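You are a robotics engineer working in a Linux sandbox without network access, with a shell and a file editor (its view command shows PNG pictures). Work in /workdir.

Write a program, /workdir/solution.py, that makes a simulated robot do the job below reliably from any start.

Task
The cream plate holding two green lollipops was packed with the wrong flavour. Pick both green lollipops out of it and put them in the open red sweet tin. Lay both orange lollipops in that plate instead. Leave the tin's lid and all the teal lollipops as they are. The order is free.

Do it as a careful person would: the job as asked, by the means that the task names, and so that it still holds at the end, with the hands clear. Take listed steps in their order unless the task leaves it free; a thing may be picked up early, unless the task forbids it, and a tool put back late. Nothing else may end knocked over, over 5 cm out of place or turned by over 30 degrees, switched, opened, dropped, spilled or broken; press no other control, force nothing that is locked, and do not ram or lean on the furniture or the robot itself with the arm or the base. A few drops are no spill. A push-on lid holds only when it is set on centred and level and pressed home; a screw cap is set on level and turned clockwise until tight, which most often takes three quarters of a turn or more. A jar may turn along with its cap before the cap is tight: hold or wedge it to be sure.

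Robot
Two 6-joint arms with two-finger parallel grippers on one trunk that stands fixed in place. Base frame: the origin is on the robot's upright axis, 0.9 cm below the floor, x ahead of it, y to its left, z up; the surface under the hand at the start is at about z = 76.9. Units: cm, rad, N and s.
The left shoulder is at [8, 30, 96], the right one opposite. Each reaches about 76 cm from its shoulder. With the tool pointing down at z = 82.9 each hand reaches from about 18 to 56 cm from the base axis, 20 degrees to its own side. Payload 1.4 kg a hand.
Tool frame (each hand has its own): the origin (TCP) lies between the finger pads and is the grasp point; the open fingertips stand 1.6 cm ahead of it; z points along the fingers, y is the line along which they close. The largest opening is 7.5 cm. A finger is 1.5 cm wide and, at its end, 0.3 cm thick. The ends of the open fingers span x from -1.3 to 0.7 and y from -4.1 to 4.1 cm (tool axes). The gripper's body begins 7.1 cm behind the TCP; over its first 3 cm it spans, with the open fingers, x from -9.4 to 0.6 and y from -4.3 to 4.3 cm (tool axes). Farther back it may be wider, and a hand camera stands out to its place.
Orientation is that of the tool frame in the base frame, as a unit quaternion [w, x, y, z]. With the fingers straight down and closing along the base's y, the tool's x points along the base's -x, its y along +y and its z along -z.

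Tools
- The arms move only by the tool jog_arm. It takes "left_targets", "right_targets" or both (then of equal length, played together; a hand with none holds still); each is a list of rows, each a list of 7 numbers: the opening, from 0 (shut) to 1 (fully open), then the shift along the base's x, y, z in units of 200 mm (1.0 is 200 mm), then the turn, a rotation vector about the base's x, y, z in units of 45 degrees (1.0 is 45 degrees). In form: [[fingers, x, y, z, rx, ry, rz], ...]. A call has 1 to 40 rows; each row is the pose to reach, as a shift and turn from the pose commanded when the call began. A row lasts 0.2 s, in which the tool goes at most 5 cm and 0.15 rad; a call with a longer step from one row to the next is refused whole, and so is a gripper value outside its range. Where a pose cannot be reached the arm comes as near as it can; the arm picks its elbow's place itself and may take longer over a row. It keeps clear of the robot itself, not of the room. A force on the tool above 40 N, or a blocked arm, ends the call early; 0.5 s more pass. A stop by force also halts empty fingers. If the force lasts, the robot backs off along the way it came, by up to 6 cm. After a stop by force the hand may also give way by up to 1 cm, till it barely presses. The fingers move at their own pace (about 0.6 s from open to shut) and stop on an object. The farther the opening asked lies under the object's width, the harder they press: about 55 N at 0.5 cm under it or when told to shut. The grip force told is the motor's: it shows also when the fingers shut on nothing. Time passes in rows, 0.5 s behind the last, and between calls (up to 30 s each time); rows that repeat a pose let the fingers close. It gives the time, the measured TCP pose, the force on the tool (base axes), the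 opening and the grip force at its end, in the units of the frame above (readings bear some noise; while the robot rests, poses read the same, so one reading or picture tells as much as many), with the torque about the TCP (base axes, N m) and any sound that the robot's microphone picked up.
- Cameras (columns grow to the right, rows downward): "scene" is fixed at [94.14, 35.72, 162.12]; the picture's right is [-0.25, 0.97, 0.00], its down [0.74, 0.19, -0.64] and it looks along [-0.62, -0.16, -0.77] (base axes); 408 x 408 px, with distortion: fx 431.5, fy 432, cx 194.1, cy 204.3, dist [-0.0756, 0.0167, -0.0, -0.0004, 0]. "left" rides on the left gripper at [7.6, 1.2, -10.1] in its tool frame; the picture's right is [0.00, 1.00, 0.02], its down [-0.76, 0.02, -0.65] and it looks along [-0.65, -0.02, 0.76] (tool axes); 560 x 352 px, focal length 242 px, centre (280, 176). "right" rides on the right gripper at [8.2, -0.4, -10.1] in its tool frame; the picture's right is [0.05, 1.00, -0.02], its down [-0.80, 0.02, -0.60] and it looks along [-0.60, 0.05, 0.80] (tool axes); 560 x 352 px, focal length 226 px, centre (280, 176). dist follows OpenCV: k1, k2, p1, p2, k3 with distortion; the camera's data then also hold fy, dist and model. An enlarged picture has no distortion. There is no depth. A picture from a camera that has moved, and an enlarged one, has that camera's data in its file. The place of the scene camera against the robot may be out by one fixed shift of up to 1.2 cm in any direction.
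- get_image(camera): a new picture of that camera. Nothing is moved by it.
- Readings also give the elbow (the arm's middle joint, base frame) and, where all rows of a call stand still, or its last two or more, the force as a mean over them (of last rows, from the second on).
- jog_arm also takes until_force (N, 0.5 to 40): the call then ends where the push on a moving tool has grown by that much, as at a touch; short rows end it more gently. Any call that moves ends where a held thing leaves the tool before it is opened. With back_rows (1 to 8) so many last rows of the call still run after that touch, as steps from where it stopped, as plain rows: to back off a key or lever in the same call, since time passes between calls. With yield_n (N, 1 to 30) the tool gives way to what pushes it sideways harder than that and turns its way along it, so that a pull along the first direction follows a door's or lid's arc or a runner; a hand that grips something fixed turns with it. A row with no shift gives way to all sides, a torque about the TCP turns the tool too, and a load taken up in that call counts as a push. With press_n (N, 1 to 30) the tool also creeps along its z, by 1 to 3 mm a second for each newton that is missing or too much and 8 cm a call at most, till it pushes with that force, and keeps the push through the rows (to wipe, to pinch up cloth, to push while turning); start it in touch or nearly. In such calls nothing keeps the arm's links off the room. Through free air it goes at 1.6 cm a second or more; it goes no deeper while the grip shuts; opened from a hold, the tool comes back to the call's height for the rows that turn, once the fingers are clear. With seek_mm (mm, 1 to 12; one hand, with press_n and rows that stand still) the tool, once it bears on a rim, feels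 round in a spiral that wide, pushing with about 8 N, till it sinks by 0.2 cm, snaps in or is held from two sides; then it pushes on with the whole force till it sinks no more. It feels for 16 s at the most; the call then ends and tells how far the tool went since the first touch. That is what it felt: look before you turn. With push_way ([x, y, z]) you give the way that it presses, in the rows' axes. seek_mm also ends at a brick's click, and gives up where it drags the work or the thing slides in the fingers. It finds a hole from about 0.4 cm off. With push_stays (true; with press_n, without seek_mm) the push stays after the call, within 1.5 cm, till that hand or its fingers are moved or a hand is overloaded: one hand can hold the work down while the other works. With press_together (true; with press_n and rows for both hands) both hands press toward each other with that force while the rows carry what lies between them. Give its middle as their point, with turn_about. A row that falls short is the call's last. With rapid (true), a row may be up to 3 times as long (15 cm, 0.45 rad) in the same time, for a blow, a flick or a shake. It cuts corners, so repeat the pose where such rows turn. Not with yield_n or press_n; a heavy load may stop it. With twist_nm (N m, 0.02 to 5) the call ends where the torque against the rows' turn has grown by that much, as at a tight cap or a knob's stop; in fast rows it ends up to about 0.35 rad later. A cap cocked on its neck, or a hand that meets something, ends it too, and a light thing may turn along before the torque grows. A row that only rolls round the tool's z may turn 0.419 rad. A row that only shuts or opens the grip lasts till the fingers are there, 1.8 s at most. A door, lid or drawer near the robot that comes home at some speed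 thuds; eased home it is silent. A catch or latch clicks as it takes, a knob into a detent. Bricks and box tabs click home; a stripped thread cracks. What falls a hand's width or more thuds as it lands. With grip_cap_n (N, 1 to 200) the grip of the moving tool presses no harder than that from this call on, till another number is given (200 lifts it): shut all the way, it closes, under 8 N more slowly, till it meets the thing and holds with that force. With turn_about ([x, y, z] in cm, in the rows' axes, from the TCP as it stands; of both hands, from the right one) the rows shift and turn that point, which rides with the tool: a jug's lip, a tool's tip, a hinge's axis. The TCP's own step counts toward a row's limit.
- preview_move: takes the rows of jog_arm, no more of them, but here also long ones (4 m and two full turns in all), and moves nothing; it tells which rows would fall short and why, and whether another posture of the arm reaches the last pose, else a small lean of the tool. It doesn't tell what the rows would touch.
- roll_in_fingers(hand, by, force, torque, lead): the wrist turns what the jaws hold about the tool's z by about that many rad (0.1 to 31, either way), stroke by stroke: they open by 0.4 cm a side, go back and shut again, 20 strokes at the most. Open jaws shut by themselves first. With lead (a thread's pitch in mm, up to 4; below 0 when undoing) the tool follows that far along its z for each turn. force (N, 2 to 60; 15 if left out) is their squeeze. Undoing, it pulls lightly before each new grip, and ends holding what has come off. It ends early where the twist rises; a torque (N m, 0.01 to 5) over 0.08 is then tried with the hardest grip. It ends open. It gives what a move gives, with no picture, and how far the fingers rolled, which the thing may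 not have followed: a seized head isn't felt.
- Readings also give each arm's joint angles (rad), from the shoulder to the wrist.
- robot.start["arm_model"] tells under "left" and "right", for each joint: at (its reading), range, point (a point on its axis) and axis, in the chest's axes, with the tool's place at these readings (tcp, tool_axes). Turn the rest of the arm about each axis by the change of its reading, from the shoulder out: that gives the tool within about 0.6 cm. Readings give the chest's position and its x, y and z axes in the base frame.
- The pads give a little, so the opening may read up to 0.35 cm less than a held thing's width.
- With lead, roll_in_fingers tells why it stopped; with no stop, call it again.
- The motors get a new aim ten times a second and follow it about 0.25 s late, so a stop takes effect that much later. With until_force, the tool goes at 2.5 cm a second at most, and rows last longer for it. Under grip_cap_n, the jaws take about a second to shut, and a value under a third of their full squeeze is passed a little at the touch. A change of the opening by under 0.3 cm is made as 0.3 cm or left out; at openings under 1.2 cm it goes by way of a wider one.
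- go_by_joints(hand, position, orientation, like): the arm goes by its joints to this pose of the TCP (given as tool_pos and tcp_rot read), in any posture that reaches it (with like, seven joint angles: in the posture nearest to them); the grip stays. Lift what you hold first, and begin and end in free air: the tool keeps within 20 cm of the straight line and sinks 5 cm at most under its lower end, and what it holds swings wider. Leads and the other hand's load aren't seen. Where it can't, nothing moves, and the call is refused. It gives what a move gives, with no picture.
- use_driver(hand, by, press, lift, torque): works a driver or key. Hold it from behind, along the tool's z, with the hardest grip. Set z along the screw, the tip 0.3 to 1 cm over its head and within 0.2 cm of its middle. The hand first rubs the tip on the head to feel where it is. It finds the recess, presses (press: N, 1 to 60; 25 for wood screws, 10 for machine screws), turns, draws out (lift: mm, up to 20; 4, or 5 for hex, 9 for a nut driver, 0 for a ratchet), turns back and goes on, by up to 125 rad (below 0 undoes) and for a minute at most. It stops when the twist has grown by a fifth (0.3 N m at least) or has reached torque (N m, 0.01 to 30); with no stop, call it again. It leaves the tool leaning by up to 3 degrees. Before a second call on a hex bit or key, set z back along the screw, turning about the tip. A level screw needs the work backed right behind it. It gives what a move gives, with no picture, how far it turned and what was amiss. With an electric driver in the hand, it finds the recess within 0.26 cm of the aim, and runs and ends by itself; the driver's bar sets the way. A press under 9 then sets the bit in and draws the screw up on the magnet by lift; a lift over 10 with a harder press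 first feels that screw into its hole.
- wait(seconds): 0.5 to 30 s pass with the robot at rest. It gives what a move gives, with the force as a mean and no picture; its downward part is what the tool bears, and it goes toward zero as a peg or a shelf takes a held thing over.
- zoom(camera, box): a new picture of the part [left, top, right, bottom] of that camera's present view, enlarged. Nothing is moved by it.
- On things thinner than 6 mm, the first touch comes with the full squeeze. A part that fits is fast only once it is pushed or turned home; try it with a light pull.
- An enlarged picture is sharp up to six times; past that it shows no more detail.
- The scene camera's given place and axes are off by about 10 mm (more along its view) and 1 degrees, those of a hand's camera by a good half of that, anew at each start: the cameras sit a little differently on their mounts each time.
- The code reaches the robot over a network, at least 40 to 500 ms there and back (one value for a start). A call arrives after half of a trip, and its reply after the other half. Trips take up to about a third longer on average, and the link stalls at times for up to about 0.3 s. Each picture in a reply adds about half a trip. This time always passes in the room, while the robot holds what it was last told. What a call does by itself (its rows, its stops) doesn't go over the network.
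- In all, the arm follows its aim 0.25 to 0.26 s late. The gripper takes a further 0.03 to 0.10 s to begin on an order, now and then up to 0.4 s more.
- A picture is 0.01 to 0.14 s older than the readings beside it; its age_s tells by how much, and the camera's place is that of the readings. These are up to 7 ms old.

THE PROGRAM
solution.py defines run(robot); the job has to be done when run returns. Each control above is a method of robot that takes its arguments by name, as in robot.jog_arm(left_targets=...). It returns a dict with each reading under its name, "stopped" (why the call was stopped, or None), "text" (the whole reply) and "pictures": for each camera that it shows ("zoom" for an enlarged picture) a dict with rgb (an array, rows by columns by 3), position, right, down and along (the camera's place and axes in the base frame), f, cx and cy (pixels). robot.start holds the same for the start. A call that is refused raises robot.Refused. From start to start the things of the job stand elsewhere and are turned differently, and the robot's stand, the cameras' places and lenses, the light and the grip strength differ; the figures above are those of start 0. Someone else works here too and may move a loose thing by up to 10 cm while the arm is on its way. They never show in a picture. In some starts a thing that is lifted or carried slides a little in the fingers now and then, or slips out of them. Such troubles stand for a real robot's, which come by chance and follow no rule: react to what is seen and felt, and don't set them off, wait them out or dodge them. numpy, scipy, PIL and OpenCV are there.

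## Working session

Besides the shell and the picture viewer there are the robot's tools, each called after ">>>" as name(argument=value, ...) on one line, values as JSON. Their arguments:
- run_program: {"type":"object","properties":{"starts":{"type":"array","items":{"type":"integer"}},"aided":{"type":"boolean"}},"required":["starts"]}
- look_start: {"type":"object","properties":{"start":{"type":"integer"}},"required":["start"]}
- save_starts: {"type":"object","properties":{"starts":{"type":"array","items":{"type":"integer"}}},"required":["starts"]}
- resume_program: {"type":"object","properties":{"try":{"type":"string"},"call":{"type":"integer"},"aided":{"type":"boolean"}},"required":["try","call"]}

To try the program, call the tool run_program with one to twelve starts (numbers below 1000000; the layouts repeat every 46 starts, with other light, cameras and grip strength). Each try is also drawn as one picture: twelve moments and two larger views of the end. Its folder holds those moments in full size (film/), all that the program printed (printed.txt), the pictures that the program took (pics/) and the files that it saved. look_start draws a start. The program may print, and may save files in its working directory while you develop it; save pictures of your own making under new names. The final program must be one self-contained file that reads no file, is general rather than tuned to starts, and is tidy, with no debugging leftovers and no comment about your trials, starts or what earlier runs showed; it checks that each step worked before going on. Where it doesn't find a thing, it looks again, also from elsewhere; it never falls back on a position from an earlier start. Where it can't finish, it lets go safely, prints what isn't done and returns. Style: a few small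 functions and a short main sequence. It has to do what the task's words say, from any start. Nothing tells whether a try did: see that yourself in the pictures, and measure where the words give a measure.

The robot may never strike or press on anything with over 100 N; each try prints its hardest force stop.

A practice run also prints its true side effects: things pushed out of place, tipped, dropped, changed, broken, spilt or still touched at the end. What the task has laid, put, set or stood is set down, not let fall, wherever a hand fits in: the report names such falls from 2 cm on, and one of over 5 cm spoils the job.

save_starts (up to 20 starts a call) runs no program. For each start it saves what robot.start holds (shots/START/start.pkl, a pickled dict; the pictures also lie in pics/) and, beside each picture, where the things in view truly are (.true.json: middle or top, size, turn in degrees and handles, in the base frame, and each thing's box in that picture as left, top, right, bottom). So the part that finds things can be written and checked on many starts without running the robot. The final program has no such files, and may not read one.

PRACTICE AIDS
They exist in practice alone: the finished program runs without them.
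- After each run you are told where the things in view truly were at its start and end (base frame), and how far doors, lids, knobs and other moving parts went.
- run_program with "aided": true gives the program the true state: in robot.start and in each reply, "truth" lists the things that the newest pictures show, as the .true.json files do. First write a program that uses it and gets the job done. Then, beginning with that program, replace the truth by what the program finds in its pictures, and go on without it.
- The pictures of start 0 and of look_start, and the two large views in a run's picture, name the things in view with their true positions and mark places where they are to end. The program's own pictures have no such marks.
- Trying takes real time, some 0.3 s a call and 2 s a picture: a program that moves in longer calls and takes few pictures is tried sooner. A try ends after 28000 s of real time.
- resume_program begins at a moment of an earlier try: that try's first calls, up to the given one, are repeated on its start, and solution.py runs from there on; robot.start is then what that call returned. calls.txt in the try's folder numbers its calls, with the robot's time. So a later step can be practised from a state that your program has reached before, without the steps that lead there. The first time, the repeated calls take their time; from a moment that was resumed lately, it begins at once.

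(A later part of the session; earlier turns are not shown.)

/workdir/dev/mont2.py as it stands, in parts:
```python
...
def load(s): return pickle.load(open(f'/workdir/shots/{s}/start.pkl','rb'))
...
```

```bash
cd /workdir; cat > dev/lib.py <<'E'
import numpy as np, cv2, pickle
from scipy.spatial.transform import Rotation as Ro
np.set_printoptions(precision=2,suppress=True,linewidth=160)
UP=np.array([0,0,1.])
DOWN=np.diag([-1.,1,-1])
def rot(axis,a): return Ro.from_rotvec(np.array(axis,float)*a).as_matrix()
def wrist_rot(az,tilt,side,roll):
    return Ro.from_euler('ZYXZ'[:3],[az,-tilt,side]).as_matrix()@rot(UP,roll)@DOWN
def ik(hand,p,R):
    W=p+R@np.array([-4.4,0,-16.63])-np.array([6,30 if hand=='left' else -30,96])
    az=np.arctan2(W[1],W[0])
    M=rot(UP,-az)@R@DOWN
    pitch,side,roll=Ro.from_matrix(M).as_euler('YXZ')
    tilt=-pitch
    r=np.hypot(W[0],W[1])-2-7.4*np.sin(tilt); h=W[2]+7.4*np.cos(tilt)
    d=np.hypot(r,h)
    c=np.clip((26.4**2+d*d-25.22**2)/(2*26.4*d),-1,1)
    up=np.arctan2(h,r)+np.arccos(c)
    fore=np.arctan2(h-26.4*np.sin(up),r-26.4*np.cos(up))
    return np.array([az,tilt,side,roll]),d,fore+np.pi/2-tilt-0.24
def tool(yaw,tilt=0):
    return rot(UP,yaw)@rot([0,1,0],-tilt)@DOWN
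class Arm:
    def __init__(s,robot,hand):
        s.robot=robot; s.hand=hand; s.take(robot.start); s.cp,s.cR=s.p.copy(),s.R.copy(); s.grip=1.0
    def take(s,r):
        s.r=r; q=r[s.hand+'_tcp_rot']
        s.p=np.array(r[s.hand+'_tool_pos']); s.R=Ro.from_quat(list(q[1:])+[q[0]]).as_matrix()
        s.opening=r[s.hand+'_opening']; s.force=np.array(r[s.hand+'_wrist_force'])
    def rows(s,poses,**kw):
        rows=[[float(g),*((p-s.cp)/20).tolist(),*(Ro.from_matrix(R@s.cR.T).as_rotvec()/(np.pi/4)).tolist()] for g,p,R in poses]
        r=s.robot.jog_arm(**{s.hand+'_targets':rows},**kw); s.take(r)
        if r['stopped']:
            print('STOP',r['stopped']); s.cp,s.cR=s.p.copy(),s.R.copy()
        else: s.cp,s.cR=poses[-1][1].copy(),poses[-1][2].copy()
        return r
    def move(s,p,R=None,grip=None,step=4.,hold=0,**kw):
        p=np.array(p,float); R=s.cR if R is None else R
        if grip is not None: s.grip=grip
        a0,a1=ik(s.hand,s.cp,s.cR)[0],ik(s.hand,p,R)[0]
        n=max(1,int(np.ceil(max(np.linalg.norm(p-s.cp)/step,np.abs(a1-a0).sum()/0.14))))
        poses=[(s.grip,s.cp+(p-s.cp)*t,wrist_rot(*(a0+(a1-a0)*t))) for t in np.arange(1,n+1)/n]
        poses+=[poses[-1]]*hold
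        for i in range(0,len(poses),20): r=s.rows(poses[i:i+20],**kw)
        return r
    def say(s,tag):
        print(f"{tag} t={s.r['t']} p={s.p} p-cmd={s.p-s.cp} rot-cmd={np.degrees(Ro.from_matrix(s.R@s.cR.T).as_rotvec())} F={s.force} open={s.opening} gf={s.r[s.hand+'_finger_force']}", s.r.get('sound',''))
def near(truth,xy,name='lollipop'):
    return min((t for t in truth if t['name']==name),key=lambda t:np.hypot(*(np.array(t['centre'][:2])-xy[:2])))
E
cat > solution.py <<'E'
import sys; sys.path.insert(0,'/workdir/dev')
from lib import *
def run(robot):
    A=Arm(robot,'right'); xy=np.array([49,-32.2]); log=[]
    def look():
        r=robot.get_image(camera='right'); t=near(r['truth'],xy); print('   lp',t['centre'],t['yaw'],t['tilt']); log.append((A.r,r)); return t
    t=near(robot.start['truth'],xy)
    for off,dyaw,g in [(-2.25,90,1),(-2.25,20,1),(-2.25,60,1),(2.2,90,0.4)]:
        yaw=np.radians(t['yaw']); u=np.array([np.cos(yaw),np.sin(yaw),0]); c=np.array(t['centre'])+off*u; c[2]=76.9+1.6
        ty=(yaw+np.radians(dyaw-90)+np.pi/2)%np.pi-np.pi/2
        R=tool(ty); print('==',off,dyaw,ik('right',c,R))
        A.move(c+[0,0,6],R,grip=g); A.say('hover'); look()
        for dz in (1,0.3,-0.3,-0.9):
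            A.move(c+[0,0,dz],step=2); A.say(f'dz {dz}')
        look()
        A.move(A.cp,grip=0,hold=3,grip_cap_n=15); A.say('shut'); t=look()
        A.move(c+[0,0,4]); A.say('lift'); look()
        A.move(c+[0,0,0]); A.move(A.cp,grip=g,hold=2); A.move(c+[0,0,6]); t=look()
    pickle.dump(log,open('log.pkl','wb'))
E
```

```text
(no output)
```

>>> run_program(starts=[8], aided=true)

```text
start 8: the program ran to its end; ended at 85 s after 60 calls; force stops 0; side effects: none; picture: runs/004_start8/film.png
truly, at the start (base frame, cm): lollipop middle [53.0, -15.9, 77.9], turned 180.0 degrees; lollipop middle [53.0, -10.7, 77.9], turned -179.0 degrees; lollipop middle [39.6, -38.2, 77.3], turned -97.0 degrees; plate middle [54.5, -13.3, 78.6], turned 90.0 degrees; lollipop middle [49.0, -32.2, 77.3], turned -110.0 degrees; lollipop middle [45.7, 11.6, 80.9], turned 140.0 degrees; sweet tin middle [45.5, 10.3, 80.9], turned -90.0 degrees; lollipop middle [45.8, 8.8, 80.1], turned -135.0 degrees; lid middle [61.4, 20.1, 79.1], turned -57.0 degrees; lollipop gift pack middle [37.4, -65.7, 82.9], turned 24.0 degrees; lollipop gift pack middle [37.8, -66.3, 90.9], turned 29.0 degrees; lollipop gift pack middle [37.6, -66.1, 86.9], turned -146.0 degrees; lollipop gift pack middle [37.3, -65.7, 78.9], turned -146.0 degrees; lollipop gift pack middle [67.3, -59.2, 98.9], turned 10.0 degrees; lollipop gift pack middle [66.5, -61.0, 82.9], turned 170.0 degrees; lollipop gift pack middle [67.3, -60.9, 86.9], turned -170.0 degrees
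truly, at the end (base frame, cm): lollipop middle [53.0, -15.9, 77.9], turned 180.0 degrees; lollipop middle [53.0, -10.7, 77.9], turned -179.0 degrees; lollipop middle [39.6, -38.2, 77.3], turned -97.0 degrees; plate middle [54.5, -13.3, 78.6], turned 90.0 degrees; lollipop middle [46.1, -36.7, 77.3], turned -126.0 degrees; lollipop middle [45.7, 11.6, 80.9], turned 140.0 degrees; sweet tin middle [45.5, 10.3, 80.9], turned -90.0 degrees; lollipop middle [45.8, 8.8, 80.1], turned -135.0 degrees; lid middle [61.4, 20.1, 79.1], turned -57.0 degrees; lollipop gift pack middle [37.4, -65.7, 82.9], turned 24.0 degrees; lollipop gift pack middle [37.3, -65.7, 78.9], turned -146.0 degrees; lollipop gift pack middle [37.6, -66.1, 86.9], turned -146.0 degrees; lollipop gift pack middle [37.8, -66.3, 90.9], turned 29.0 degrees; lollipop gift pack middle [67.3, -59.2, 98.9], turned 10.0 degrees
=[-0.37  0.21 -0.77] rot-cmd=[0.13 1.26 0.08] F=[-8.3  0.5 -1.2] open=3.98 gf=0.0 
   lp [49.6, -37.5, 77.3] -109.0 0
   lp [49.6, -39.0, 77.3] -110.0 0
== -2.25 60 (array([-0.08, -0.  ,  0.  ,  0.78]), np.float64(46.374299507769315), np.float64(1.0060370367932365))
hover t=47.6 p=[ 50.16 -36.85  83.97] p-cmd=[-0.21  0.04 -0.53] rot-cmd=[ 0.13  0.66 -0.48] F=[-0.9  0.3 -0.3] open=7.5 gf=0.1 
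   lp [49.6, -39.0, 77.3] -110.0 0
dz 1 t=49.6 p=[ 50.53 -36.87  80.17] p-cmd=[0.16 0.02 0.67] rot-cmd=[-0.01 -0.98 -0.38] F=[1.3 0.  1.7] open=7.5 gf=0.0 
dz 0.3 t=50.6 p=[ 50.57 -36.89  79.48] p-cmd=[ 0.2  -0.    0.68] rot-cmd=[-0.01 -0.98 -0.38] F=[ 0.8 -0.1  1.6] open=7.5 gf=0.0 
dz -0.3 t=51.6 p=[ 50.61 -36.9   78.86] p-cmd=[ 0.24 -0.01  0.66] rot-cmd=[-0.01 -0.98 -0.38] F=[4.2 0.1 1.2] open=7.5 gf=0.0 
dz -0.9 t=52.8 p=[ 50.56 -36.87  78.65] p-cmd=[0.19 0.02 1.05] rot-cmd=[ 0.06 -0.83 -0.38] F=[-3.4  0.1  3.2] open=7.5 gf=0.0 
   lp [49.5, -39.0, 77.5] -110.0 12
shut t=59.7 p=[ 50.15 -36.96  79.12] p-cmd=[-0.22 -0.07  1.52] rot-cmd=[-0.26  0.39 -0.01] F=[-0.1  0.1  6.7] open=4.58 gf=10.3 
   lp [48.1, -39.0, 77.8] -125.0 17
lift t=62.3 p=[ 50.13 -36.88  81.67] p-cmd=[-0.24  0.01 -0.83] rot-cmd=[-0.17  0.79  0.13] F=[-3.1  0.6 -0.5] open=2.37 gf=0.0 
   lp [47.4, -38.6, 77.3] -128.0 0
   lp [45.8, -36.8, 77.3] -126.0 0
== 2.2 90 (array([-0.12, -0.  ,  0.  ,  1.06]), np.float64(39.93611793815241), np.float64(0.7898983029765263))
hover t=69.2 p=[ 44.45 -38.6   83.97] p-cmd=[-0.06 -0.02 -0.53] rot-cmd=[-0.    0.51 -0.25] F=[ 9.  -0.8 -2.1] open=5.7 gf=0.1 
   lp [45.8, -36.8, 77.3] -126.0 0
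dz 1 t=71.1 p=[ 44.74 -38.57  79.97] p-cmd=[0.23 0.01 0.47] rot-cmd=[-0.1  -0.56  0.  ] F=[2.7 0.1 1.9] open=3.0 gf=0.2 
dz 0.3 t=72.2 p=[ 44.8  -38.66  79.32] p-cmd=[ 0.29 -0.08  0.52] rot-cmd=[-0.05 -0.67  0.  ] F=[2.6 0.1 1.3] open=3.0 gf=0.0 
dz -0.3 t=73.2 p=[ 44.81 -38.64  78.84] p-cmd=[ 0.3  -0.06  0.64] rot-cmd=[-0.05 -0.67  0.  ] F=[0.4 0.  2.9] open=3.0 gf=0.1 
dz -0.9 t=74.3 p=[ 44.82 -38.61  78.8 ] p-cmd=[ 0.31 -0.03  1.2 ] rot-cmd=[-0.05 -0.67  0.  ] F=[-3.   0.4  4.3] open=3.0 gf=0.3 
   lp [45.8, -36.8, 77.3] -126.0 2
shut t=78.1 p=[ 44.62 -38.55  78.51] p-cmd=[0.11 0.03 0.91] rot-cmd=[-0.2 -0.1 -0.1] F=[0.  0.  3.7] open=0.23 gf=19.4 
   lp [45.9, -36.8, 77.3] -126.0 0
lift t=80.0 p=[ 44.12 -38.52  81.86] p-cmd=[-0.39  0.06 -0.64] rot-cmd=[-0.16  0.82 -0.25] F=[-0.1  0.6 -2.1] open=0.21 gf=18.8 
   lp [45.4, -36.7, 80.6] -126.0 1
   lp [46.1, -36.7, 77.3] -126.0 0
```

```bash
cd /workdir; head -28 runs/004_start8/printed.txt; cat > dev/sheet.py <<'E'
import sys,glob,cv2,numpy as np
d=sys.argv[1]; pat=sys.argv[2] if len(sys.argv)>2 else '*'
fs=sorted(glob.glob(f'{d}/pics/{pat}.png'))
if len(sys.argv)>3: fs=eval('fs'+sys.argv[3])
cols=int(sys.argv[4]) if len(sys.argv)>4 else 4
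w=1600//cols; h=w*352//560
ims=[]
for f in fs:
    im=cv2.imread(f); k=min(w/im.shape[1],h/im.shape[0]); im=cv2.resize(im,None,fx=k,fy=k,interpolation=cv2.INTER_AREA)
    o=np.zeros((h,w,3),np.uint8); o[:im.shape[0],:im.shape[1]]=im[:h,:w]
    cv2.putText(o,f.split('/')[-1][:-4],(3,15),0,0.5,(0,255,255),1); ims.append(o)
while len(ims)%cols: ims.append(np.zeros_like(ims[0]))
cv2.imwrite('/workdir/dev/m.png',np.vstack([np.hstack(ims[i:i+cols]) for i in range(0,len(ims),cols)]))
E
python3 dev/sheet.py runs/004_start8 '*right' '[1:]' 5
```

```text
== -2.25 90 (array([ 0.09, -0.  ,  0.  ,  1.13]), np.float64(43.94301779325779), np.float64(0.9133164465248416))
hover t=2.5 p=[ 49.61 -30.25  84.82] p-cmd=[-0.16 -0.16  0.32] rot-cmd=[ 0.01 -0.41 -0.62] F=[-7.9 -1.4  0.5] open=7.5 gf=0.1 
   lp [49.0, -32.2, 77.3] -110.0 0
dz 1 t=4.5 p=[ 49.96 -30.24  80.12] p-cmd=[ 0.19 -0.15  0.62] rot-cmd=[ 0.14 -0.6  -0.52] F=[-1.2  0.2  1.9] open=7.5 gf=0.1 
dz 0.3 t=5.6 p=[ 50.02 -30.23  79.35] p-cmd=[ 0.25 -0.14  0.55] rot-cmd=[ 0.11 -0.76 -0.52] F=[-0.9 -1.1  1.9] open=7.5 gf=0.0 
dz -0.3 t=6.6 p=[ 50.05 -30.22  78.86] p-cmd=[ 0.28 -0.13  0.66] rot-cmd=[ 0.05 -0.67 -0.52] F=[-2.  0.  3.] open=7.5 gf=0.0 
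dz -0.9 t=7.7 p=[ 50.1  -30.21  78.55] p-cmd=[ 0.33 -0.12  0.95] rot-cmd=[ 0.11 -0.76 -0.52] F=[-0.4  0.   4.4] open=7.5 gf=0.2 
   lp [49.7, -37.2, 77.3] -111.0 0
shut t=14.7 p=[ 49.73 -30.14  78.51] p-cmd=[-0.04 -0.05  0.91] rot-cmd=[ 0.07 -0.09 -0.36] F=[-0.1 -0.2  3.2] open=0.0 gf=0.2 
   lp [49.7, -37.2, 77.3] -111.0 0
lift t=16.5 p=[ 49.41 -30.27  81.89] p-cmd=[-0.36 -0.18 -0.61] rot-cmd=[ 0.01  0.99 -0.36] F=[-0.8  0.4 -4.1] open=0.0 gf=0.1 
   lp [49.7, -37.2, 77.3] -111.0 0
   lp [49.7, -37.2, 77.3] -111.0 0
== -2.25 20 (array([-0.11, -0.  ,  0.  ,  0.09]), np.float64(47.6285877075925), np.float64(1.0628380039382446))
hover t=24.5 p=[ 50.62 -34.98  84.89] p-cmd=[0.11 0.12 0.39] rot-cmd=[-0.   -0.46  0.54] F=[2.8 0.8 1.2] open=7.5 gf=0.1 
   lp [49.7, -37.2, 77.3] -111.0 0
dz 1 t=26.5 p=[ 50.9  -35.11  80.27] p-cmd=[ 0.39 -0.01  0.77] rot-cmd=[-0.01 -0.8   0.43] F=[ 0.  -0.1  1.6] open=7.5 gf=0.0 
dz 0.3 t=27.6 p=[ 50.85 -35.14  79.49] p-cmd=[ 0.34 -0.04  0.69] rot-cmd=[-0.01 -0.8   0.43] F=[0.2 0.7 1.5] open=7.5 gf=0.1 
dz -0.3 t=28.7 p=[ 50.81 -35.13  78.93] p-cmd=[ 0.3  -0.03  0.73] rot-cmd=[-0.12 -0.8   0.43] F=[ 0.4 -0.1  1.3] open=7.5 gf=0.1 
dz -0.9 t=29.9 p=[ 50.84 -35.1   78.85] p-cmd=[ 0.33 -0.    1.25] rot-cmd=[-0.12 -0.92  0.43] F=[1.6 0.1 4. ] open=7.5 gf=0.1 
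   lp [49.7, -37.3, 77.4] -112.0 9
shut t=36.9 p=[ 51.01 -34.83  79.38] p-cmd=[0.5  0.27 1.78] rot-cmd=[-0.47 -1.26  0.2 ] F=[-2.4  2.5  6.6] open=5.62 gf=9.2 
   lp [49.8, -37.3, 77.7] -112.0 14
lift t=39.2 p=[ 50.14 -34.89  81.73] p-cmd=[-0.37  0.21 -0.77] rot-cmd=[0.13 1.26 0.08] F=[-8.3  0.5 -1.2] open=3.98 gf=0.0 
   lp [49.6, -37.5, 77.3] -109.0 0
   lp [49.6, -39.0, 77.3] -110.0 0
== -2.25 60 (array([-0.08, -0.  ,  0.  ,  0.78]), np.float64(46.374299507769315), np.float64(1.0060370367932365))
hover t=47.6 p=[ 50.16 -36.85  83.97] p-cmd=[-0.21  0.04 -0.53] rot-cmd=[ 0.13  0.66 -0.48] F=[-0.9  0.3 -0.3] open=7.5 gf=0.1 
```

View /workdir/dev/m.png

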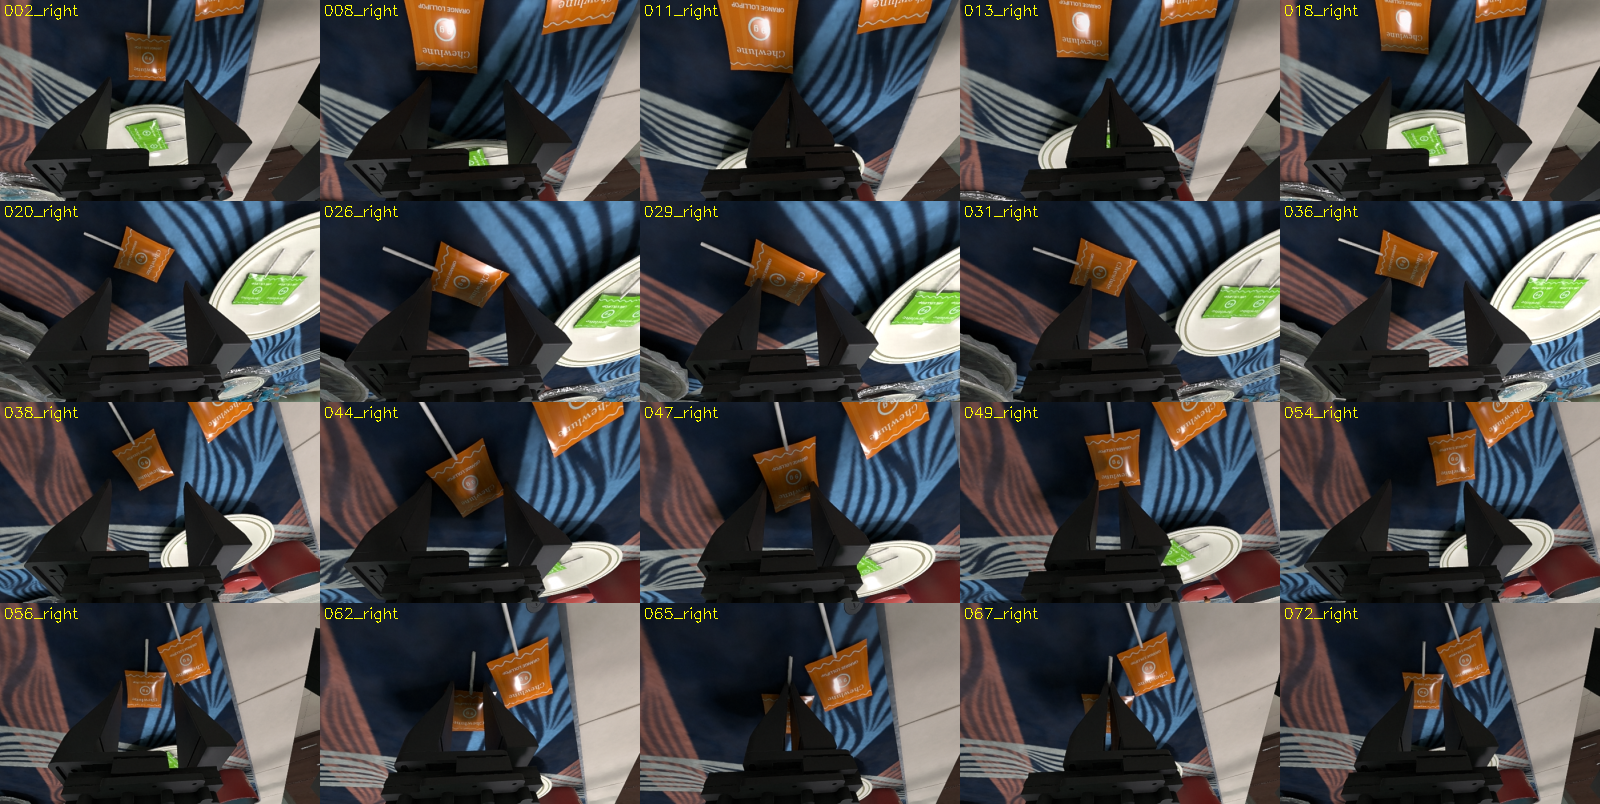

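```bash
cd /workdir; cat > dev/boxfit.py <<'E'
import pickle, json, numpy as np
from scipy.spatial.transform import Rotation as Ro
from scipy.optimize import least_squares
np.set_printoptions(precision=2,suppress=True,linewidth=160)
def corners(t):
    s=np.array(t['size'])/2; c=np.array([[a,b,d] for a in(-1,1) for b in(-1,1) for d in(-1,1)])*s
    if t['name'] in('plate','sweet tin','lid') and ROUND:
        a=np.linspace(0,6.28,60); c=np.array([[s[0]*np.cos(x),s[0]*np.sin(x),d*s[2]] for x in a for d in(-1,1)])
    return Ro.from_euler('z',t['yaw'],degrees=True).apply(c)+t['centre']
ROUND=0
for s in (0,8,9,14,16,22,11,24):
  d=pickle.load(open(f'shots/{s}/start.pkl','rb'))
  for h in('left','right'):
    p=d['pictures'][h]; R=np.array([p['right'],p['down'],p['along']])
    T=[t for t in json.load(open(f'shots/{s}/pics/000_{h}.true.json'))['things'] if 'box' in t and t['name']=='lollipop']
    for t in T[:2]:
        q=(corners(t)-p['position'])@R.T; uv=q[:,:2]/q[:,2:]*p['f']+[280,176]
        print(s,h,t['centre'],t['box'],uv.min(0),uv.max(0))
E
python3 dev/boxfit.py | head -30
```

```text
0 left [53.9, 19.6, 77.9] [192, 182, 229, 214] [135.53 178.92] [235.77 218.07]
0 left [48.6, 19.2, 77.9] [122, 143, 222, 184] [111.48 139.49] [227.13 189.67]
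0 right [43.2, -6.7, 77.3] [439, 103, 553, 174] [423.17 101.68] [541.02 187.61]
0 right [51.5, -1.6, 77.3] [446, 189, 540, 225] [431.62 182.11] [535.01 222.65]
8 left [53.0, -10.7, 77.9] [0, 188, 27, 206] [-53.36 160.87] [ 48.27 221.82]
8 left [45.7, 11.6, 80.9] [69, 134, 132, 195] [ 75.01 111.28] [160.78 209.25]
8 right [53.0, -15.9, 77.9] [369, 167, 377, 182] [333.82 174.83] [403.08 237.7 ]
8 right [53.0, -10.7, 77.9] [383, 167, 420, 212] [368.39 176.6 ] [442.87 237.9 ]
9 left [48.5, 2.9, 77.5] [30, 185, 99, 247] [ 22.26 171.18] [ 96.09 245.93]
9 left [47.5, -2.0, 77.4] [0, 183, 55, 249] [-42.82 172.51] [ 68.69 241.93]
9 right [48.5, 2.9, 77.5] [449, 195, 535, 240] [454.61 183.3 ] [561.92 248.85]
9 right [47.5, -2.0, 77.4] [433, 179, 510, 236] [430.16 172.56] [530.69 240.96]
14 left [50.2, -13.1, 77.5] [0, 192, 54, 233] [-39.65 163.6 ] [ 55.87 225.01]
14 left [49.5, -7.9, 77.5] [8, 172, 72, 230] [-12.69 158.69] [ 81.93 223.2 ]
14 right [50.2, -13.1, 77.5] [387, 152, 435, 210] [377.96 145.29] [455.79 209.28]
14 right [49.5, -7.9, 77.5] [413, 152, 477, 210] [414.64 143.62] [504.5  209.07]
16 left [47.3, 11.7, 80.5] [87, 163, 150, 217] [ 80.49 146.73] [168.19 231.  ]
16 left [47.2, 8.9, 79.7] [50, 149, 153, 214] [ 37.06 144.66] [159.79 225.95]
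16 right [48.2, -7.9, 77.5] [394, 142, 450, 202] [389.02 138.37] [465.07 205.11]
16 right [48.9, -13.1, 77.6] [357, 143, 411, 199] [356.05 141.19] [422.3  208.37]
22 left [50.3, 22.5, 76.8] [233, 168, 272, 213] [230.77 160.49] [283.43 210.63]
22 left [52.7, 17.3, 76.8] [209, 184, 248, 223] [209.55 173.35] [259.15 219.79]
22 right [44.4, -1.7, 76.1] [473, 113, 555, 194] [466.73 113.51] [584.93 202.  ]
22 right [63.9, -3.1, 76.1] [419, 241, 446, 270] [408.34 237.22] [457.5  286.12]
11 left [55.5, -13.8, 77.1] [88, 218, 138, 235] [ 76.26 219.02] [135.75 238.27]
11 left [50.4, -14.2, 77.2] [71, 203, 125, 222] [ 56.99 203.64] [122.3  226.26]
11 right [55.5, -13.8, 77.1] [291, 205, 316, 222] [290.29 188.12] [340.84 217.15]
11 right [50.4, -14.2, 77.2] [294, 186, 342, 206] [293.13 171.62] [347.17 202.77]
24 left [44.5, 12.1, 77.7] [58, 128, 160, 181] [ 42.73 120.01] [168.28 195.4 ]
24 left [49.2, 14.2, 77.8] [106, 165, 188, 211] [ 91.27 155.85] [197.69 225.86]
```

```bash
cd /workdir; cat > dev/truth.py <<'E'
import pickle, json, numpy as np
def load(s): return pickle.load(open(f'/workdir/shots/{s}/start.pkl','rb'))
def things(s):
    T={}
    for c in ('scene','left','right'):
        for t in json.load(open(f'/workdir/shots/{s}/pics/000_{c}.true.json'))['things']:
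            if 'centre' in t: T[(t['name'],tuple(t['centre']))]=t
    return list(T.values())
def sort(T):
    plate=[t for t in T if t['name']=='plate'][0]; tin=[t for t in T if t['name']=='sweet tin'][0]
    d=lambda a,b:np.hypot(a['centre'][0]-b['centre'][0],a['centre'][1]-b['centre'][1])
    L=[t for t in T if t['name']=='lollipop']
    return dict(plate=plate,tin=tin,green=[t for t in L if d(t,plate)<10],orange=[t for t in L if d(t,plate)>10 and d(t,tin)>7],teal=[t for t in L if d(t,tin)<7],packs=[t for t in T if 'pack' in t['name']],table=plate['foot_top_z'][0])
E
cat > dev/reach.py <<'E'
from lib import *; from truth import *
import itertools
def ok(h,p,R):
    a,d,j4=ik(h,p,R); return d<50.8 and j4<1.5 and abs(a[3])<2.0
D=np.radians
for s in range(36):
    S=sort(things(s)); out=[]
    for t in S['green']+S['orange']:
        y=D(t['yaw']); u=np.array([np.cos(y),np.sin(y),0]); G=np.array(t['centre'])+2.3*u; G[2]-=0.4
        res=[]
        for h in('left','right'):
            best=None
            C=sorted(itertools.product((0,180),(-45,-30,-15,0,15,30,45),(0,10,20,25,30,35,40),(-15,-8,0,8,15)),key=lambda c:(c[1]/30)**2+(c[2]/30)**2+(c[3]/10)**2)
            for fl,sk,ti,si in C:
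                R=rot(UP,y+D(fl+sk))@rot([0,1,0],-D(ti))@rot([1,0,0],D(si))@DOWN
                p=G-1.6*R[:,2]
                if ok(h,p,R) and ok(h,p-5*R[:,2],R): best=(sk,ti,si); break
            res.append(best)
        out.append(' '.join('-' if b is None else '%d/%d/%d'%b for b in res))
    pk=min([np.hypot(*(np.array(p['centre'][:2])-o['centre'][:2])) for p in S['packs'] for o in S['orange']]+[99])
    pl=min(np.hypot(*(np.array(S['plate']['centre'][:2])-o['centre'][:2])) for o in S['orange'])
    r=lambda t:'%d,%d'%tuple(np.hypot(t['centre'][0]-8,t['centre'][1]-y) for y in(30,-30))
    print(s,' | '.join(out),'  plate',r(S['plate']),'tin',r(S['tin']),'pack %.0f plate %.0f'%(pk,pl),S['table'])
E
cd dev; python3 reach.py
```

```text
0 0/0/0 - | 0/0/0 -15/40/0 | 0/20/0 0/0/0 | 0/20/0 0/0/8   plate 44,66 tin 35,82 pack 51 plate 23 76.9
1 0/0/0 0/40/-8 | 15/0/-8 - | 0/40/0 0/0/0 | - -15/30/-8   plate 53,62 tin 45,75 pack 99 plate 28 75.4
2 -15/40/0 0/0/0 | - 0/0/0 | - 0/0/0 | - 0/0/0   plate 61,35 tin 45,48 pack 24 plate 20 75.1
3 0/40/0 0/35/8 | 0/40/-15 15/30/0 | -45/40/-15 0/0/0 | - 0/20/0   plate 60,56 tin 53,72 pack 99 plate 23 75.8
4 0/0/0 0/10/0 | 0/0/0 -15/20/0 | - 0/0/0 | - -15/25/0   plate 44,49 tin 34,67 pack 99 plate 27 75.3
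5 0/20/-8 0/0/0 | -15/35/-8 0/0/0 | - 0/0/0 | - 15/25/0   plate 56,38 tin 41,50 pack 29 plate 22 75.0
6 -15/25/0 0/10/0 | -15/35/0 0/0/0 | - 0/0/0 | - 0/0/0   plate 55,43 tin 40,56 pack 27 plate 22 75.2
7 -15/30/0 0/20/0 | -15/35/0 0/20/0 | - 0/0/0 | - 30/35/8   plate 57,49 tin 46,63 pack 99 plate 19 76.2
8 0/40/-8 0/0/0 | -15/35/0 0/10/0 | - 0/0/0 | - 0/0/0   plate 63,49 tin 42,55 pack 28 plate 20 76.9
9 0/20/0 15/20/0 | 0/20/0 0/10/0 | 0/25/0 0/0/0 | - 0/0/0   plate 48,49 tin 35,62 pack 34 plate 24 76.4
10 -15/35/0 0/10/0 | -15/40/-8 0/10/0 | - 0/0/0 | - 0/20/0   plate 58,43 tin 43,54 pack 26 plate 22 76.9
11 - 0/0/0 | 15/40/8 0/0/0 | -15/40/-8 0/0/0 | - 0/10/0   plate 62,48 tin 42,51 pack 99 plate 20 76.2
12 0/0/-8 -15/35/0 | -15/0/0 -15/25/0 | 0/0/0 0/0/0 | - 15/0/0   plate 51,59 tin 34,69 pack 45 plate 30 76.3
13 0/25/0 0/0/0 | 15/30/0 0/0/0 | - 0/0/0 | - 0/0/0   plate 60,46 tin 42,52 pack 25 plate 21 76.4
14 -15/35/0 0/0/0 | 0/25/0 0/0/0 | - 0/0/0 | - 0/10/0   plate 59,47 tin 46,59 pack 99 plate 19 76.5
15 0/0/0 0/30/0 | 0/0/0 -15/35/0 | 0/20/0 0/0/0 | - 0/0/8   plate 45,56 tin 36,72 pack 99 plate 24 75.3
16 0/30/0 0/10/0 | -15/40/0 0/10/0 | - 0/0/0 | - 0/10/0   plate 56,43 tin 43,56 pack 35 plate 26 76.5
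17 0/20/0 0/20/0 | 0/10/0 0/25/0 | 15/40/8 0/0/0 | - 0/10/0   plate 54,57 tin 48,73 pack 99 plate 20 75.9
18 15/30/8 0/0/0 | 15/25/0 0/0/0 | - 0/0/0 | - 15/10/0   plate 55,48 tin 40,62 pack 99 plate 24 75.6
19 0/10/0 0/40/15 | 0/20/0 0/40/0 | 0/0/8 0/0/0 | - 0/20/0   plate 47,60 tin 45,79 pack 51 plate 24 76.3
20 0/30/0 15/20/0 | 0/25/0 15/30/0 | - 0/0/0 | - 0/25/0   plate 61,59 tin 42,67 pack 99 plate 18 76.0
21 0/0/0 15/30/8 | 0/0/0 30/40/15 | 0/0/0 0/10/0 | -15/35/-8 0/40/0   plate 39,63 tin 37,82 pack 55 plate 20 75.6
22 0/0/0 - | 0/10/0 - | 0/10/0 0/10/0 | -15/40/-15 -15/30/0   plate 43,65 tin 43,83 pack 62 plate 22 75.7
23 -15/40/-15 0/10/0 | - 0/10/0 | - 0/0/0 | - 0/0/0   plate 64,42 tin 49,54 pack 27 plate 17 75.1
24 0/0/0 -15/30/0 | 0/0/0 -15/40/-8 | 0/0/8 0/0/0 | - 0/0/8   plate 43,57 tin 41,77 pack 43 plate 23 76.7
25 0/25/0 15/40/8 | -15/25/0 15/35/0 | 0/25/0 0/0/0 | - 0/10/0   plate 52,58 tin 42,74 pack 99 plate 25 76.8
26 15/30/8 0/20/0 | 0/0/-8 0/10/0 | - 0/0/0 | - 45/40/15   plate 55,53 tin 49,70 pack 99 plate 27 76.0
27 0/0/0 - | 0/0/0 - | 0/0/0 0/0/0 | 0/35/0 15/30/0   plate 44,72 tin 36,83 pack 55 plate 29 75.5
28 0/0/-8 0/40/-8 | 15/25/8 - | 30/40/8 0/0/0 | - 0/0/8   plate 56,62 tin 41,68 pack 49 plate 26 76.0
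29 0/0/0 0/30/0 | 0/0/0 0/30/0 | 0/0/0 0/0/0 | 0/35/0 0/10/0   plate 40,56 tin 38,78 pack 58 plate 23 76.3
30 -15/40/15 15/40/15 | 15/40/-15 0/35/8 | - 0/10/0 | - 15/40/0   plate 60,60 tin 52,75 pack 99 plate 21 75.8
31 0/20/0 0/20/0 | 0/20/0 0/10/0 | 0/30/0 0/0/0 | - 0/0/0   plate 49,48 tin 36,61 pack 99 plate 22 75.6
32 15/30/0 -15/30/0 | 15/35/8 -15/40/-8 | - 0/10/0 | - -15/25/-8   plate 60,57 tin 43,63 pack 99 plate 24 76.4
33 - 0/0/8 | - -15/30/-8 | - 0/0/0 | - 0/0/0   plate 71,54 tin 47,55 pack 99 plate 24 75.7
34 0/10/0 - | 0/20/0 - | 0/10/0 0/0/0 | 15/35/0 0/0/0   plate 46,67 tin 33,75 pack 36 plate 36 76.5
35 -15/35/0 0/0/0 | -15/25/0 0/0/0 | - 0/0/0 | - 0/0/8   plate 60,44 tin 48,59 pack 99 plate 25 76.3
```

```bash
cd /workdir; cat > solution.py <<'E'
import sys; sys.path.insert(0,'/workdir/dev')
from lib import *
D=np.radians
def run(robot):
    A=Arm(robot,'right'); xy=np.array([54.1,-33.7]); log=[]; Z=76.4
    def look():
        nonlocal xy
        r=robot.get_image(camera='right'); t=near(r['truth'],xy); xy=np.array(t['centre']); log.append((A.r,r)); return t
    f=lambda t:f"{t['centre']} y{t['yaw']} t{t['tilt']}"
    t=near(robot.start['truth'],xy)
    for sk,ti,si,cap in [(0,0,0,200),(0,0,20,200),(0,0,-30,200),(0,30,25,200),(0,40,0,200),(0,50,0,200),(30,20,0,200),(45,20,0,200),(-45,20,-20,200),(-30,0,0,25),(0,-20,0,25),(0,0,-35,25)]:
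        for k in range(2):
            yaw=D(t['yaw']); u=np.array([np.cos(yaw),np.sin(yaw),0]); G=np.array(t['centre'])+2.5*u; G[2]=Z
            R=rot(UP,yaw+D(sk))@rot([1,0,0],D(si))@rot([0,1,0],-D(ti))@DOWN
            c=G-1.6*R[:,2]+0.3*R[:,0]
            if k==0: A.move(c+[0,0,5],R,grip=2.6/7.5,hold=2); t=look()
        print('==',sk,ti,si,cap,'d %.1f'%ik('right',c,R)[1],f(t))
        A.move(c+[0,0,1],R); A.move(c-[0,0,1.4],step=1); s=f'  down {A.p-c} F{A.force[2]}'; t=look(); s+=' '+f(t)
        A.move(A.cp,grip=0,hold=1,grip_cap_n=cap); s+=f' | shut {A.p-c} o{A.opening} g{A.r["right_finger_force"]}'
        A.move(c+[0,0,5],step=2); t=look(); print(s+f' | lift o{A.opening} '+f(t))
        # carry back to the middle
        yaw=D(-40); G=np.array([47,-33,Z]); R=rot(UP,yaw)@rot([1,0,0],D(si))@rot([0,1,0],-D(ti))@DOWN;c=G-1.6*R[:,2]+0.3*R[:,0]
        held=A.opening>0.03 or t['centre'][2]>Z+2
        if held:
            A.move(c+[0,0,5],R); xy=G; t=look(); s='  carried '+f(t); A.move(c-[0,0,0.4],step=1.5)
            A.move(A.cp,grip=0.2,hold=1,grip_cap_n=200); A.move(c+[0,0,5]); t=look(); print(s,'| laid',f(t))
    pickle.dump(log,open('log.pkl','wb'))
    A.move(A.cp+[0,0,5]); A.move([48,-22,Z+12],tool(0.3),grip=0)
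    for r in (5,6,7,8,9,10,11):
        c=np.array([51,-13.1,Z+1.6])+r*np.array([-0.5,-0.866,0]); R=tool(D(-30))
        A.move(c+[0,0,5],R); A.move(c+[0,0,(r-5)*0.45-1.5],step=0.7); print(r,np.hypot(*(A.p[:2]-[51,-13.1])),A.p[2]-c[2],A.force[2]); A.move(c+[0,0,5])
E
```

```text
(no output)
```

>>> run_program(starts=[13], aided=true)

```text
start 13: the program ran to its end; ended at 165 s after 168 calls; force stops 1, the hardest at 74 N; side effects: orange lolly is still touched; picture: runs/005_start13/film.png
truly, at the start (base frame, cm): lollipop middle [48.1, -12.2, 77.4], turned 103.0 degrees; tin top [44.1, 7.5, 76.8], turned -85.0 degrees; lollipop middle [53.2, -11.0, 77.4], turned 104.0 degrees; lollipop middle [43.4, -43.2, 76.8], turned 0.0 degrees; plate middle [51.0, -13.1, 78.1], turned 13.0 degrees; lollipop middle [54.1, -33.7, 76.8], turned -68.0 degrees; lollipop middle [44.1, 8.8, 80.4], turned 145.0 degrees; sweet tin middle [44.1, 7.5, 80.4], turned -85.0 degrees; lollipop middle [44.4, 6.1, 79.6], turned -130.0 degrees; lollipop middle [43.8, 8.2, 78.8], turned 165.0 degrees; lollipop middle [44.0, 6.6, 78.0], turned -150.0 degrees; lid middle [62.5, 23.8, 78.6], turned -41.0 degrees; lollipop gift pack middle [42.5, -67.9, 90.4], turned 44.0 degrees
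truly, at the end (base frame, cm): lollipop middle [48.1, -12.2, 77.4], turned 103.0 degrees; tin top [44.1, 7.5, 76.8], turned -85.0 degrees; lollipop middle [53.2, -11.0, 77.4], turned 104.0 degrees; lollipop middle [43.4, -43.2, 76.8], turned 0.0 degrees; plate middle [51.0, -13.1, 78.1], turned 13.0 degrees; lollipop middle [42.6, -33.0, 76.8], turned -63.0 degrees; lollipop middle [44.1, 8.8, 80.4], turned 145.0 degrees; sweet tin middle [44.1, 7.5, 80.4], turned -85.0 degrees; lollipop middle [44.4, 6.1, 79.6], turned -130.0 degrees; lollipop gift pack middle [41.9, -67.4, 78.4], turned -131.0 degrees; lollipop gift pack middle [41.9, -67.4, 82.4], turned 39.0 degrees; lollipop middle [43.8, 8.2, 78.8], turned 165.0 degrees; lollipop middle [44.0, 6.6, 78.0], turned -150.0 degrees; lollipop gift pack middle [42.3, -67.7, 86.4], turned -131.0 degrees; lollipop gift pack middle [42.5, -67.9, 90.4], turned 44.0 degrees; lollipop gift pack middle [71.7, -60.8, 82.4], turned 175.0 degrees
ssed its limit at 74 N (the readings are from after the stop); the commanded pose is now the measured one
  down [-0.1  -0.18  1.18] F28.8 [45.2, -31.3, 76.8] y-46.0 t0 | shut [ 0.27 -0.3   1.16] o1.65 g0.0 | lift o0.0 [45.8, -31.2, 76.8] y-45.0 t0
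== 0 40 0 200 d 30.3 [45.8, -31.2, 76.8] y-45.0 t0
  down [-0.16 -0.14  0.68] F16.2 [45.8, -31.2, 76.8] y-45.0 t0 | shut [0.46 0.14 0.65] o0.2 g51.6 | lift o0.18 [45.2, -31.1, 80.3] y-46.0 t3
  carried [44.7, -31.1, 80.5] y-41.0 t3 | laid [45.5, -31.0, 76.8] y-42.0 t0
== 0 50 0 200 d 26.9 [45.5, -31.0, 76.8] y-42.0 t0
  down [-0.1  -0.06  0.8 ] F19.6 [45.5, -31.0, 76.8] y-42.0 t0 | shut [0.98 0.37 0.82] o0.2 g51.8 | lift o0.18 [44.7, -30.8, 80.1] y-43.0 t5
  carried [44.7, -31.1, 80.5] y-41.0 t5 | laid [45.9, -31.0, 76.8] y-41.0 t0
== 30 20 0 200 d 35.5 [45.9, -31.0, 76.8] y-41.0 t0
  down [0.72 0.06 0.3 ] F12.5 [45.9, -31.0, 76.8] y-42.0 t0 | shut [0.81 0.1  0.35] o0.18 g51.6 | lift o0.18 [43.9, -31.8, 80.6] y-12.0 t6
  carried [43.9, -31.0, 81.0] y-41.0 t5 | laid [44.4, -30.9, 76.8] y-43.0 t0
== 45 20 0 200 d 33.9 [44.4, -30.9, 76.8] y-43.0 t0
  down [0.22 0.01 0.67] F14.6 [44.4, -30.9, 76.8] y-43.0 t3 | shut [0.95 0.15 0.7 ] o0.0 g40.3 | lift o0.0 [44.2, -30.9, 76.8] y-48.0 t0
== -45 20 -20 200 d 47.2 [44.2, -30.9, 76.8] y-48.0 t0
  down [-0.01  0.01  0.75] F8.5 [44.2, -30.9, 76.8] y-48.0 t0 | shut [ 0.8  -0.12  0.32] o0.0 g40.0 | lift o0.0 [44.2, -30.9, 76.8] y-48.0 t0
== -30 0 0 25 d 39.7 [44.2, -30.9, 76.8] y-48.0 t0
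  down [-0.09 -0.04  0.3 ] F7.6 [44.2, -30.9, 76.8] y-48.0 t2 | shut [-0.22  0.09  0.33] o0.0 g40.4 | lift o0.0 [44.5, -30.7, 76.8] y-52.0 t0
== 0 -20 0 25 d 47.6 [44.5, -30.7, 76.8] y-52.0 t0
  down [-0.2  -0.03  0.07] F6.3 [44.5, -30.7, 76.8] y-52.0 t0 | shut [0.14 0.14 0.03] o0.22 g24.6 | lift o0.22 [44.3, -30.4, 80.8] y-53.0 t2
  carried [44.9, -31.2, 81.6] y-44.0 t1 | laid [44.9, -31.3, 76.8] y-43.0 t0
== 0 0 -35 25 d 52.2 [44.9, -31.3, 76.8] y-43.0 t0
  down [-0.54 -0.86  0.42] F5.8 [44.9, -31.3, 76.8] y-43.0 t0 | shut [-0.05 -0.48  0.34] o0.22 g27.6 | lift o0.22 [44.3, -31.1, 80.4] y-43.0 t3
  carried [44.5, -31.4, 80.8] y-41.0 t2 | laid [45.1, -31.4, 76.8] y-41.0 t0
5 15.888838849960058 -0.3299999999999983 28.0
6 16.03262299188751 -0.29000000000000625 23.7
7 16.110682791241345 -0.269999999999996 22.3
8 16.27917995477659 -0.2600000000000051 21.0
9 17.162493991258962 -0.23999999999999488 18.1
10 18.067185724401018 -0.20000000000000284 17.0
11 19.034791829699632 -0.18000000000000682 16.0
```

```bash
cd /workdir; cat $(ls -d runs/*|tail -1)/printed.txt
```

```text
== 0 0 0 200 d 49.9 [54.1, -33.7, 76.8] y-68.0 t0
  down [0.28 0.16 0.01] F4.9 [54.1, -33.7, 76.8] y-68.0 t0 | shut [0.16 0.08 0.02] o0.2 g52.0 | lift o0.2 [54.0, -33.6, 81.2] y-69.0 t1
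  carried [45.1, -31.6, 81.3] y-42.0 t1 | laid [45.2, -31.4, 76.8] y-41.0 t0
== 0 0 20 200 d 38.5 [45.2, -31.4, 76.8] y-41.0 t0
  down [0.25 0.13 0.45] F9.9 [45.2, -31.4, 76.8] y-41.0 t0 | shut [ 0.37 -0.01  0.08] o0.18 g51.8 | lift o0.18 [44.8, -31.0, 81.2] y-42.0 t3
  carried [44.7, -31.1, 81.3] y-41.0 t3 | laid [45.1, -31.2, 76.8] y-42.0 t0
== 0 0 -30 200 d 50.9 [45.1, -31.2, 76.8] y-42.0 t0
  down [-0.3  -0.25  0.61] F7.0 [45.1, -31.2, 76.8] y-42.0 t0 | shut [-0.09 -0.06  0.21] o0.18 g52.1 | lift o0.18 [44.7, -30.9, 80.7] y-45.0 t4
  carried [44.8, -31.2, 80.9] y-44.0 t4 | laid [45.2, -31.3, 76.8] y-46.0 t0
== 0 30 25 200 d 25.5 [45.2, -31.3, 76.8] y-46.0 t0
STOP stopped in row 1 (right hand): the force on the tool passed its limit at 74 N (the readings are from after the stop); the commanded pose is now the measured one
  down [-0.1  -0.18  1.18] F28.8 [45.2, -31.3, 76.8] y-46.0 t0 | shut [ 0.27 -0.3   1.16] o1.65 g0.0 | lift o0.0 [45.8, -31.2, 76.8] y-45.0 t0
== 0 40 0 200 d 30.3 [45.8, -31.2, 76.8] y-45.0 t0
  down [-0.16 -0.14  0.68] F16.2 [45.8, -31.2, 76.8] y-45.0 t0 | shut [0.46 0.14 0.65] o0.2 g51.6 | lift o0.18 [45.2, -31.1, 80.3] y-46.0 t3
  carried [44.7, -31.1, 80.5] y-41.0 t3 | laid [45.5, -31.0, 76.8] y-42.0 t0
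== 0 50 0 200 d 26.9 [45.5, -31.0, 76.8] y-42.0 t0
  down [-0.1  -0.06  0.8 ] F19.6 [45.5, -31.0, 76.8] y-42.0 t0 | shut [0.98 0.37 0.82] o0.2 g51.8 | lift o0.18 [44.7, -30.8, 80.1] y-43.0 t5
  carried [44.7, -31.1, 80.5] y-41.0 t5 | laid [45.9, -31.0, 76.8] y-41.0 t0
== 30 20 0 200 d 35.5 [45.9, -31.0, 76.8] y-41.0 t0
  down [0.72 0.06 0.3 ] F12.5 [45.9, -31.0, 76.8] y-42.0 t0 | shut [0.81 0.1  0.35] o0.18 g51.6 | lift o0.18 [43.9, -31.8, 80.6] y-12.0 t6
  carried [43.9, -31.0, 81.0] y-41.0 t5 | laid [44.4, -30.9, 76.8] y-43.0 t0
== 45 20 0 200 d 33.9 [44.4, -30.9, 76.8] y-43.0 t0
  down [0.22 0.01 0.67] F14.6 [44.4, -30.9, 76.8] y-43.0 t3 | shut [0.95 0.15 0.7 ] o0.0 g40.3 | lift o0.0 [44.2, -30.9, 76.8] y-48.0 t0
== -45 20 -20 200 d 47.2 [44.2, -30.9, 76.8] y-48.0 t0
  down [-0.01  0.01  0.75] F8.5 [44.2, -30.9, 76.8] y-48.0 t0 | shut [ 0.8  -0.12  0.32] o0.0 g40.0 | lift o0.0 [44.2, -30.9, 76.8] y-48.0 t0
== -30 0 0 25 d 39.7 [44.2, -30.9, 76.8] y-48.0 t0
  down [-0.09 -0.04  0.3 ] F7.6 [44.2, -30.9, 76.8] y-48.0 t2 | shut [-0.22  0.09  0.33] o0.0 g40.4 | lift o0.0 [44.5, -30.7, 76.8] y-52.0 t0
== 0 -20 0 25 d 47.6 [44.5, -30.7, 76.8] y-52.0 t0
  down [-0.2  -0.03  0.07] F6.3 [44.5, -30.7, 76.8] y-52.0 t0 | shut [0.14 0.14 0.03] o0.22 g24.6 | lift o0.22 [44.3, -30.4, 80.8] y-53.0 t2
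  carried [44.9, -31.2, 81.6] y-44.0 t1 | laid [44.9, -31.3, 76.8] y-43.0 t0
== 0 0 -35 25 d 52.2 [44.9, -31.3, 76.8] y-43.0 t0
  down [-0.54 -0.86  0.42] F5.8 [44.9, -31.3, 76.8] y-43.0 t0 | shut [-0.05 -0.48  0.34] o0.22 g27.6 | lift o0.22 [44.3, -31.1, 80.4] y-43.0 t3
  carried [44.5, -31.4, 80.8] y-41.0 t2 | laid [45.1, -31.4, 76.8] y-41.0 t0
5 15.888838849960058 -0.3299999999999983 28.0
6 16.03262299188751 -0.29000000000000625 23.7
7 16.110682791241345 -0.269999999999996 22.3
8 16.27917995477659 -0.2600000000000051 21.0
9 17.162493991258962 -0.23999999999999488 18.1
10 18.067185724401018 -0.20000000000000284 17.0
11 19.034791829699632 -0.18000000000000682 16.0
```

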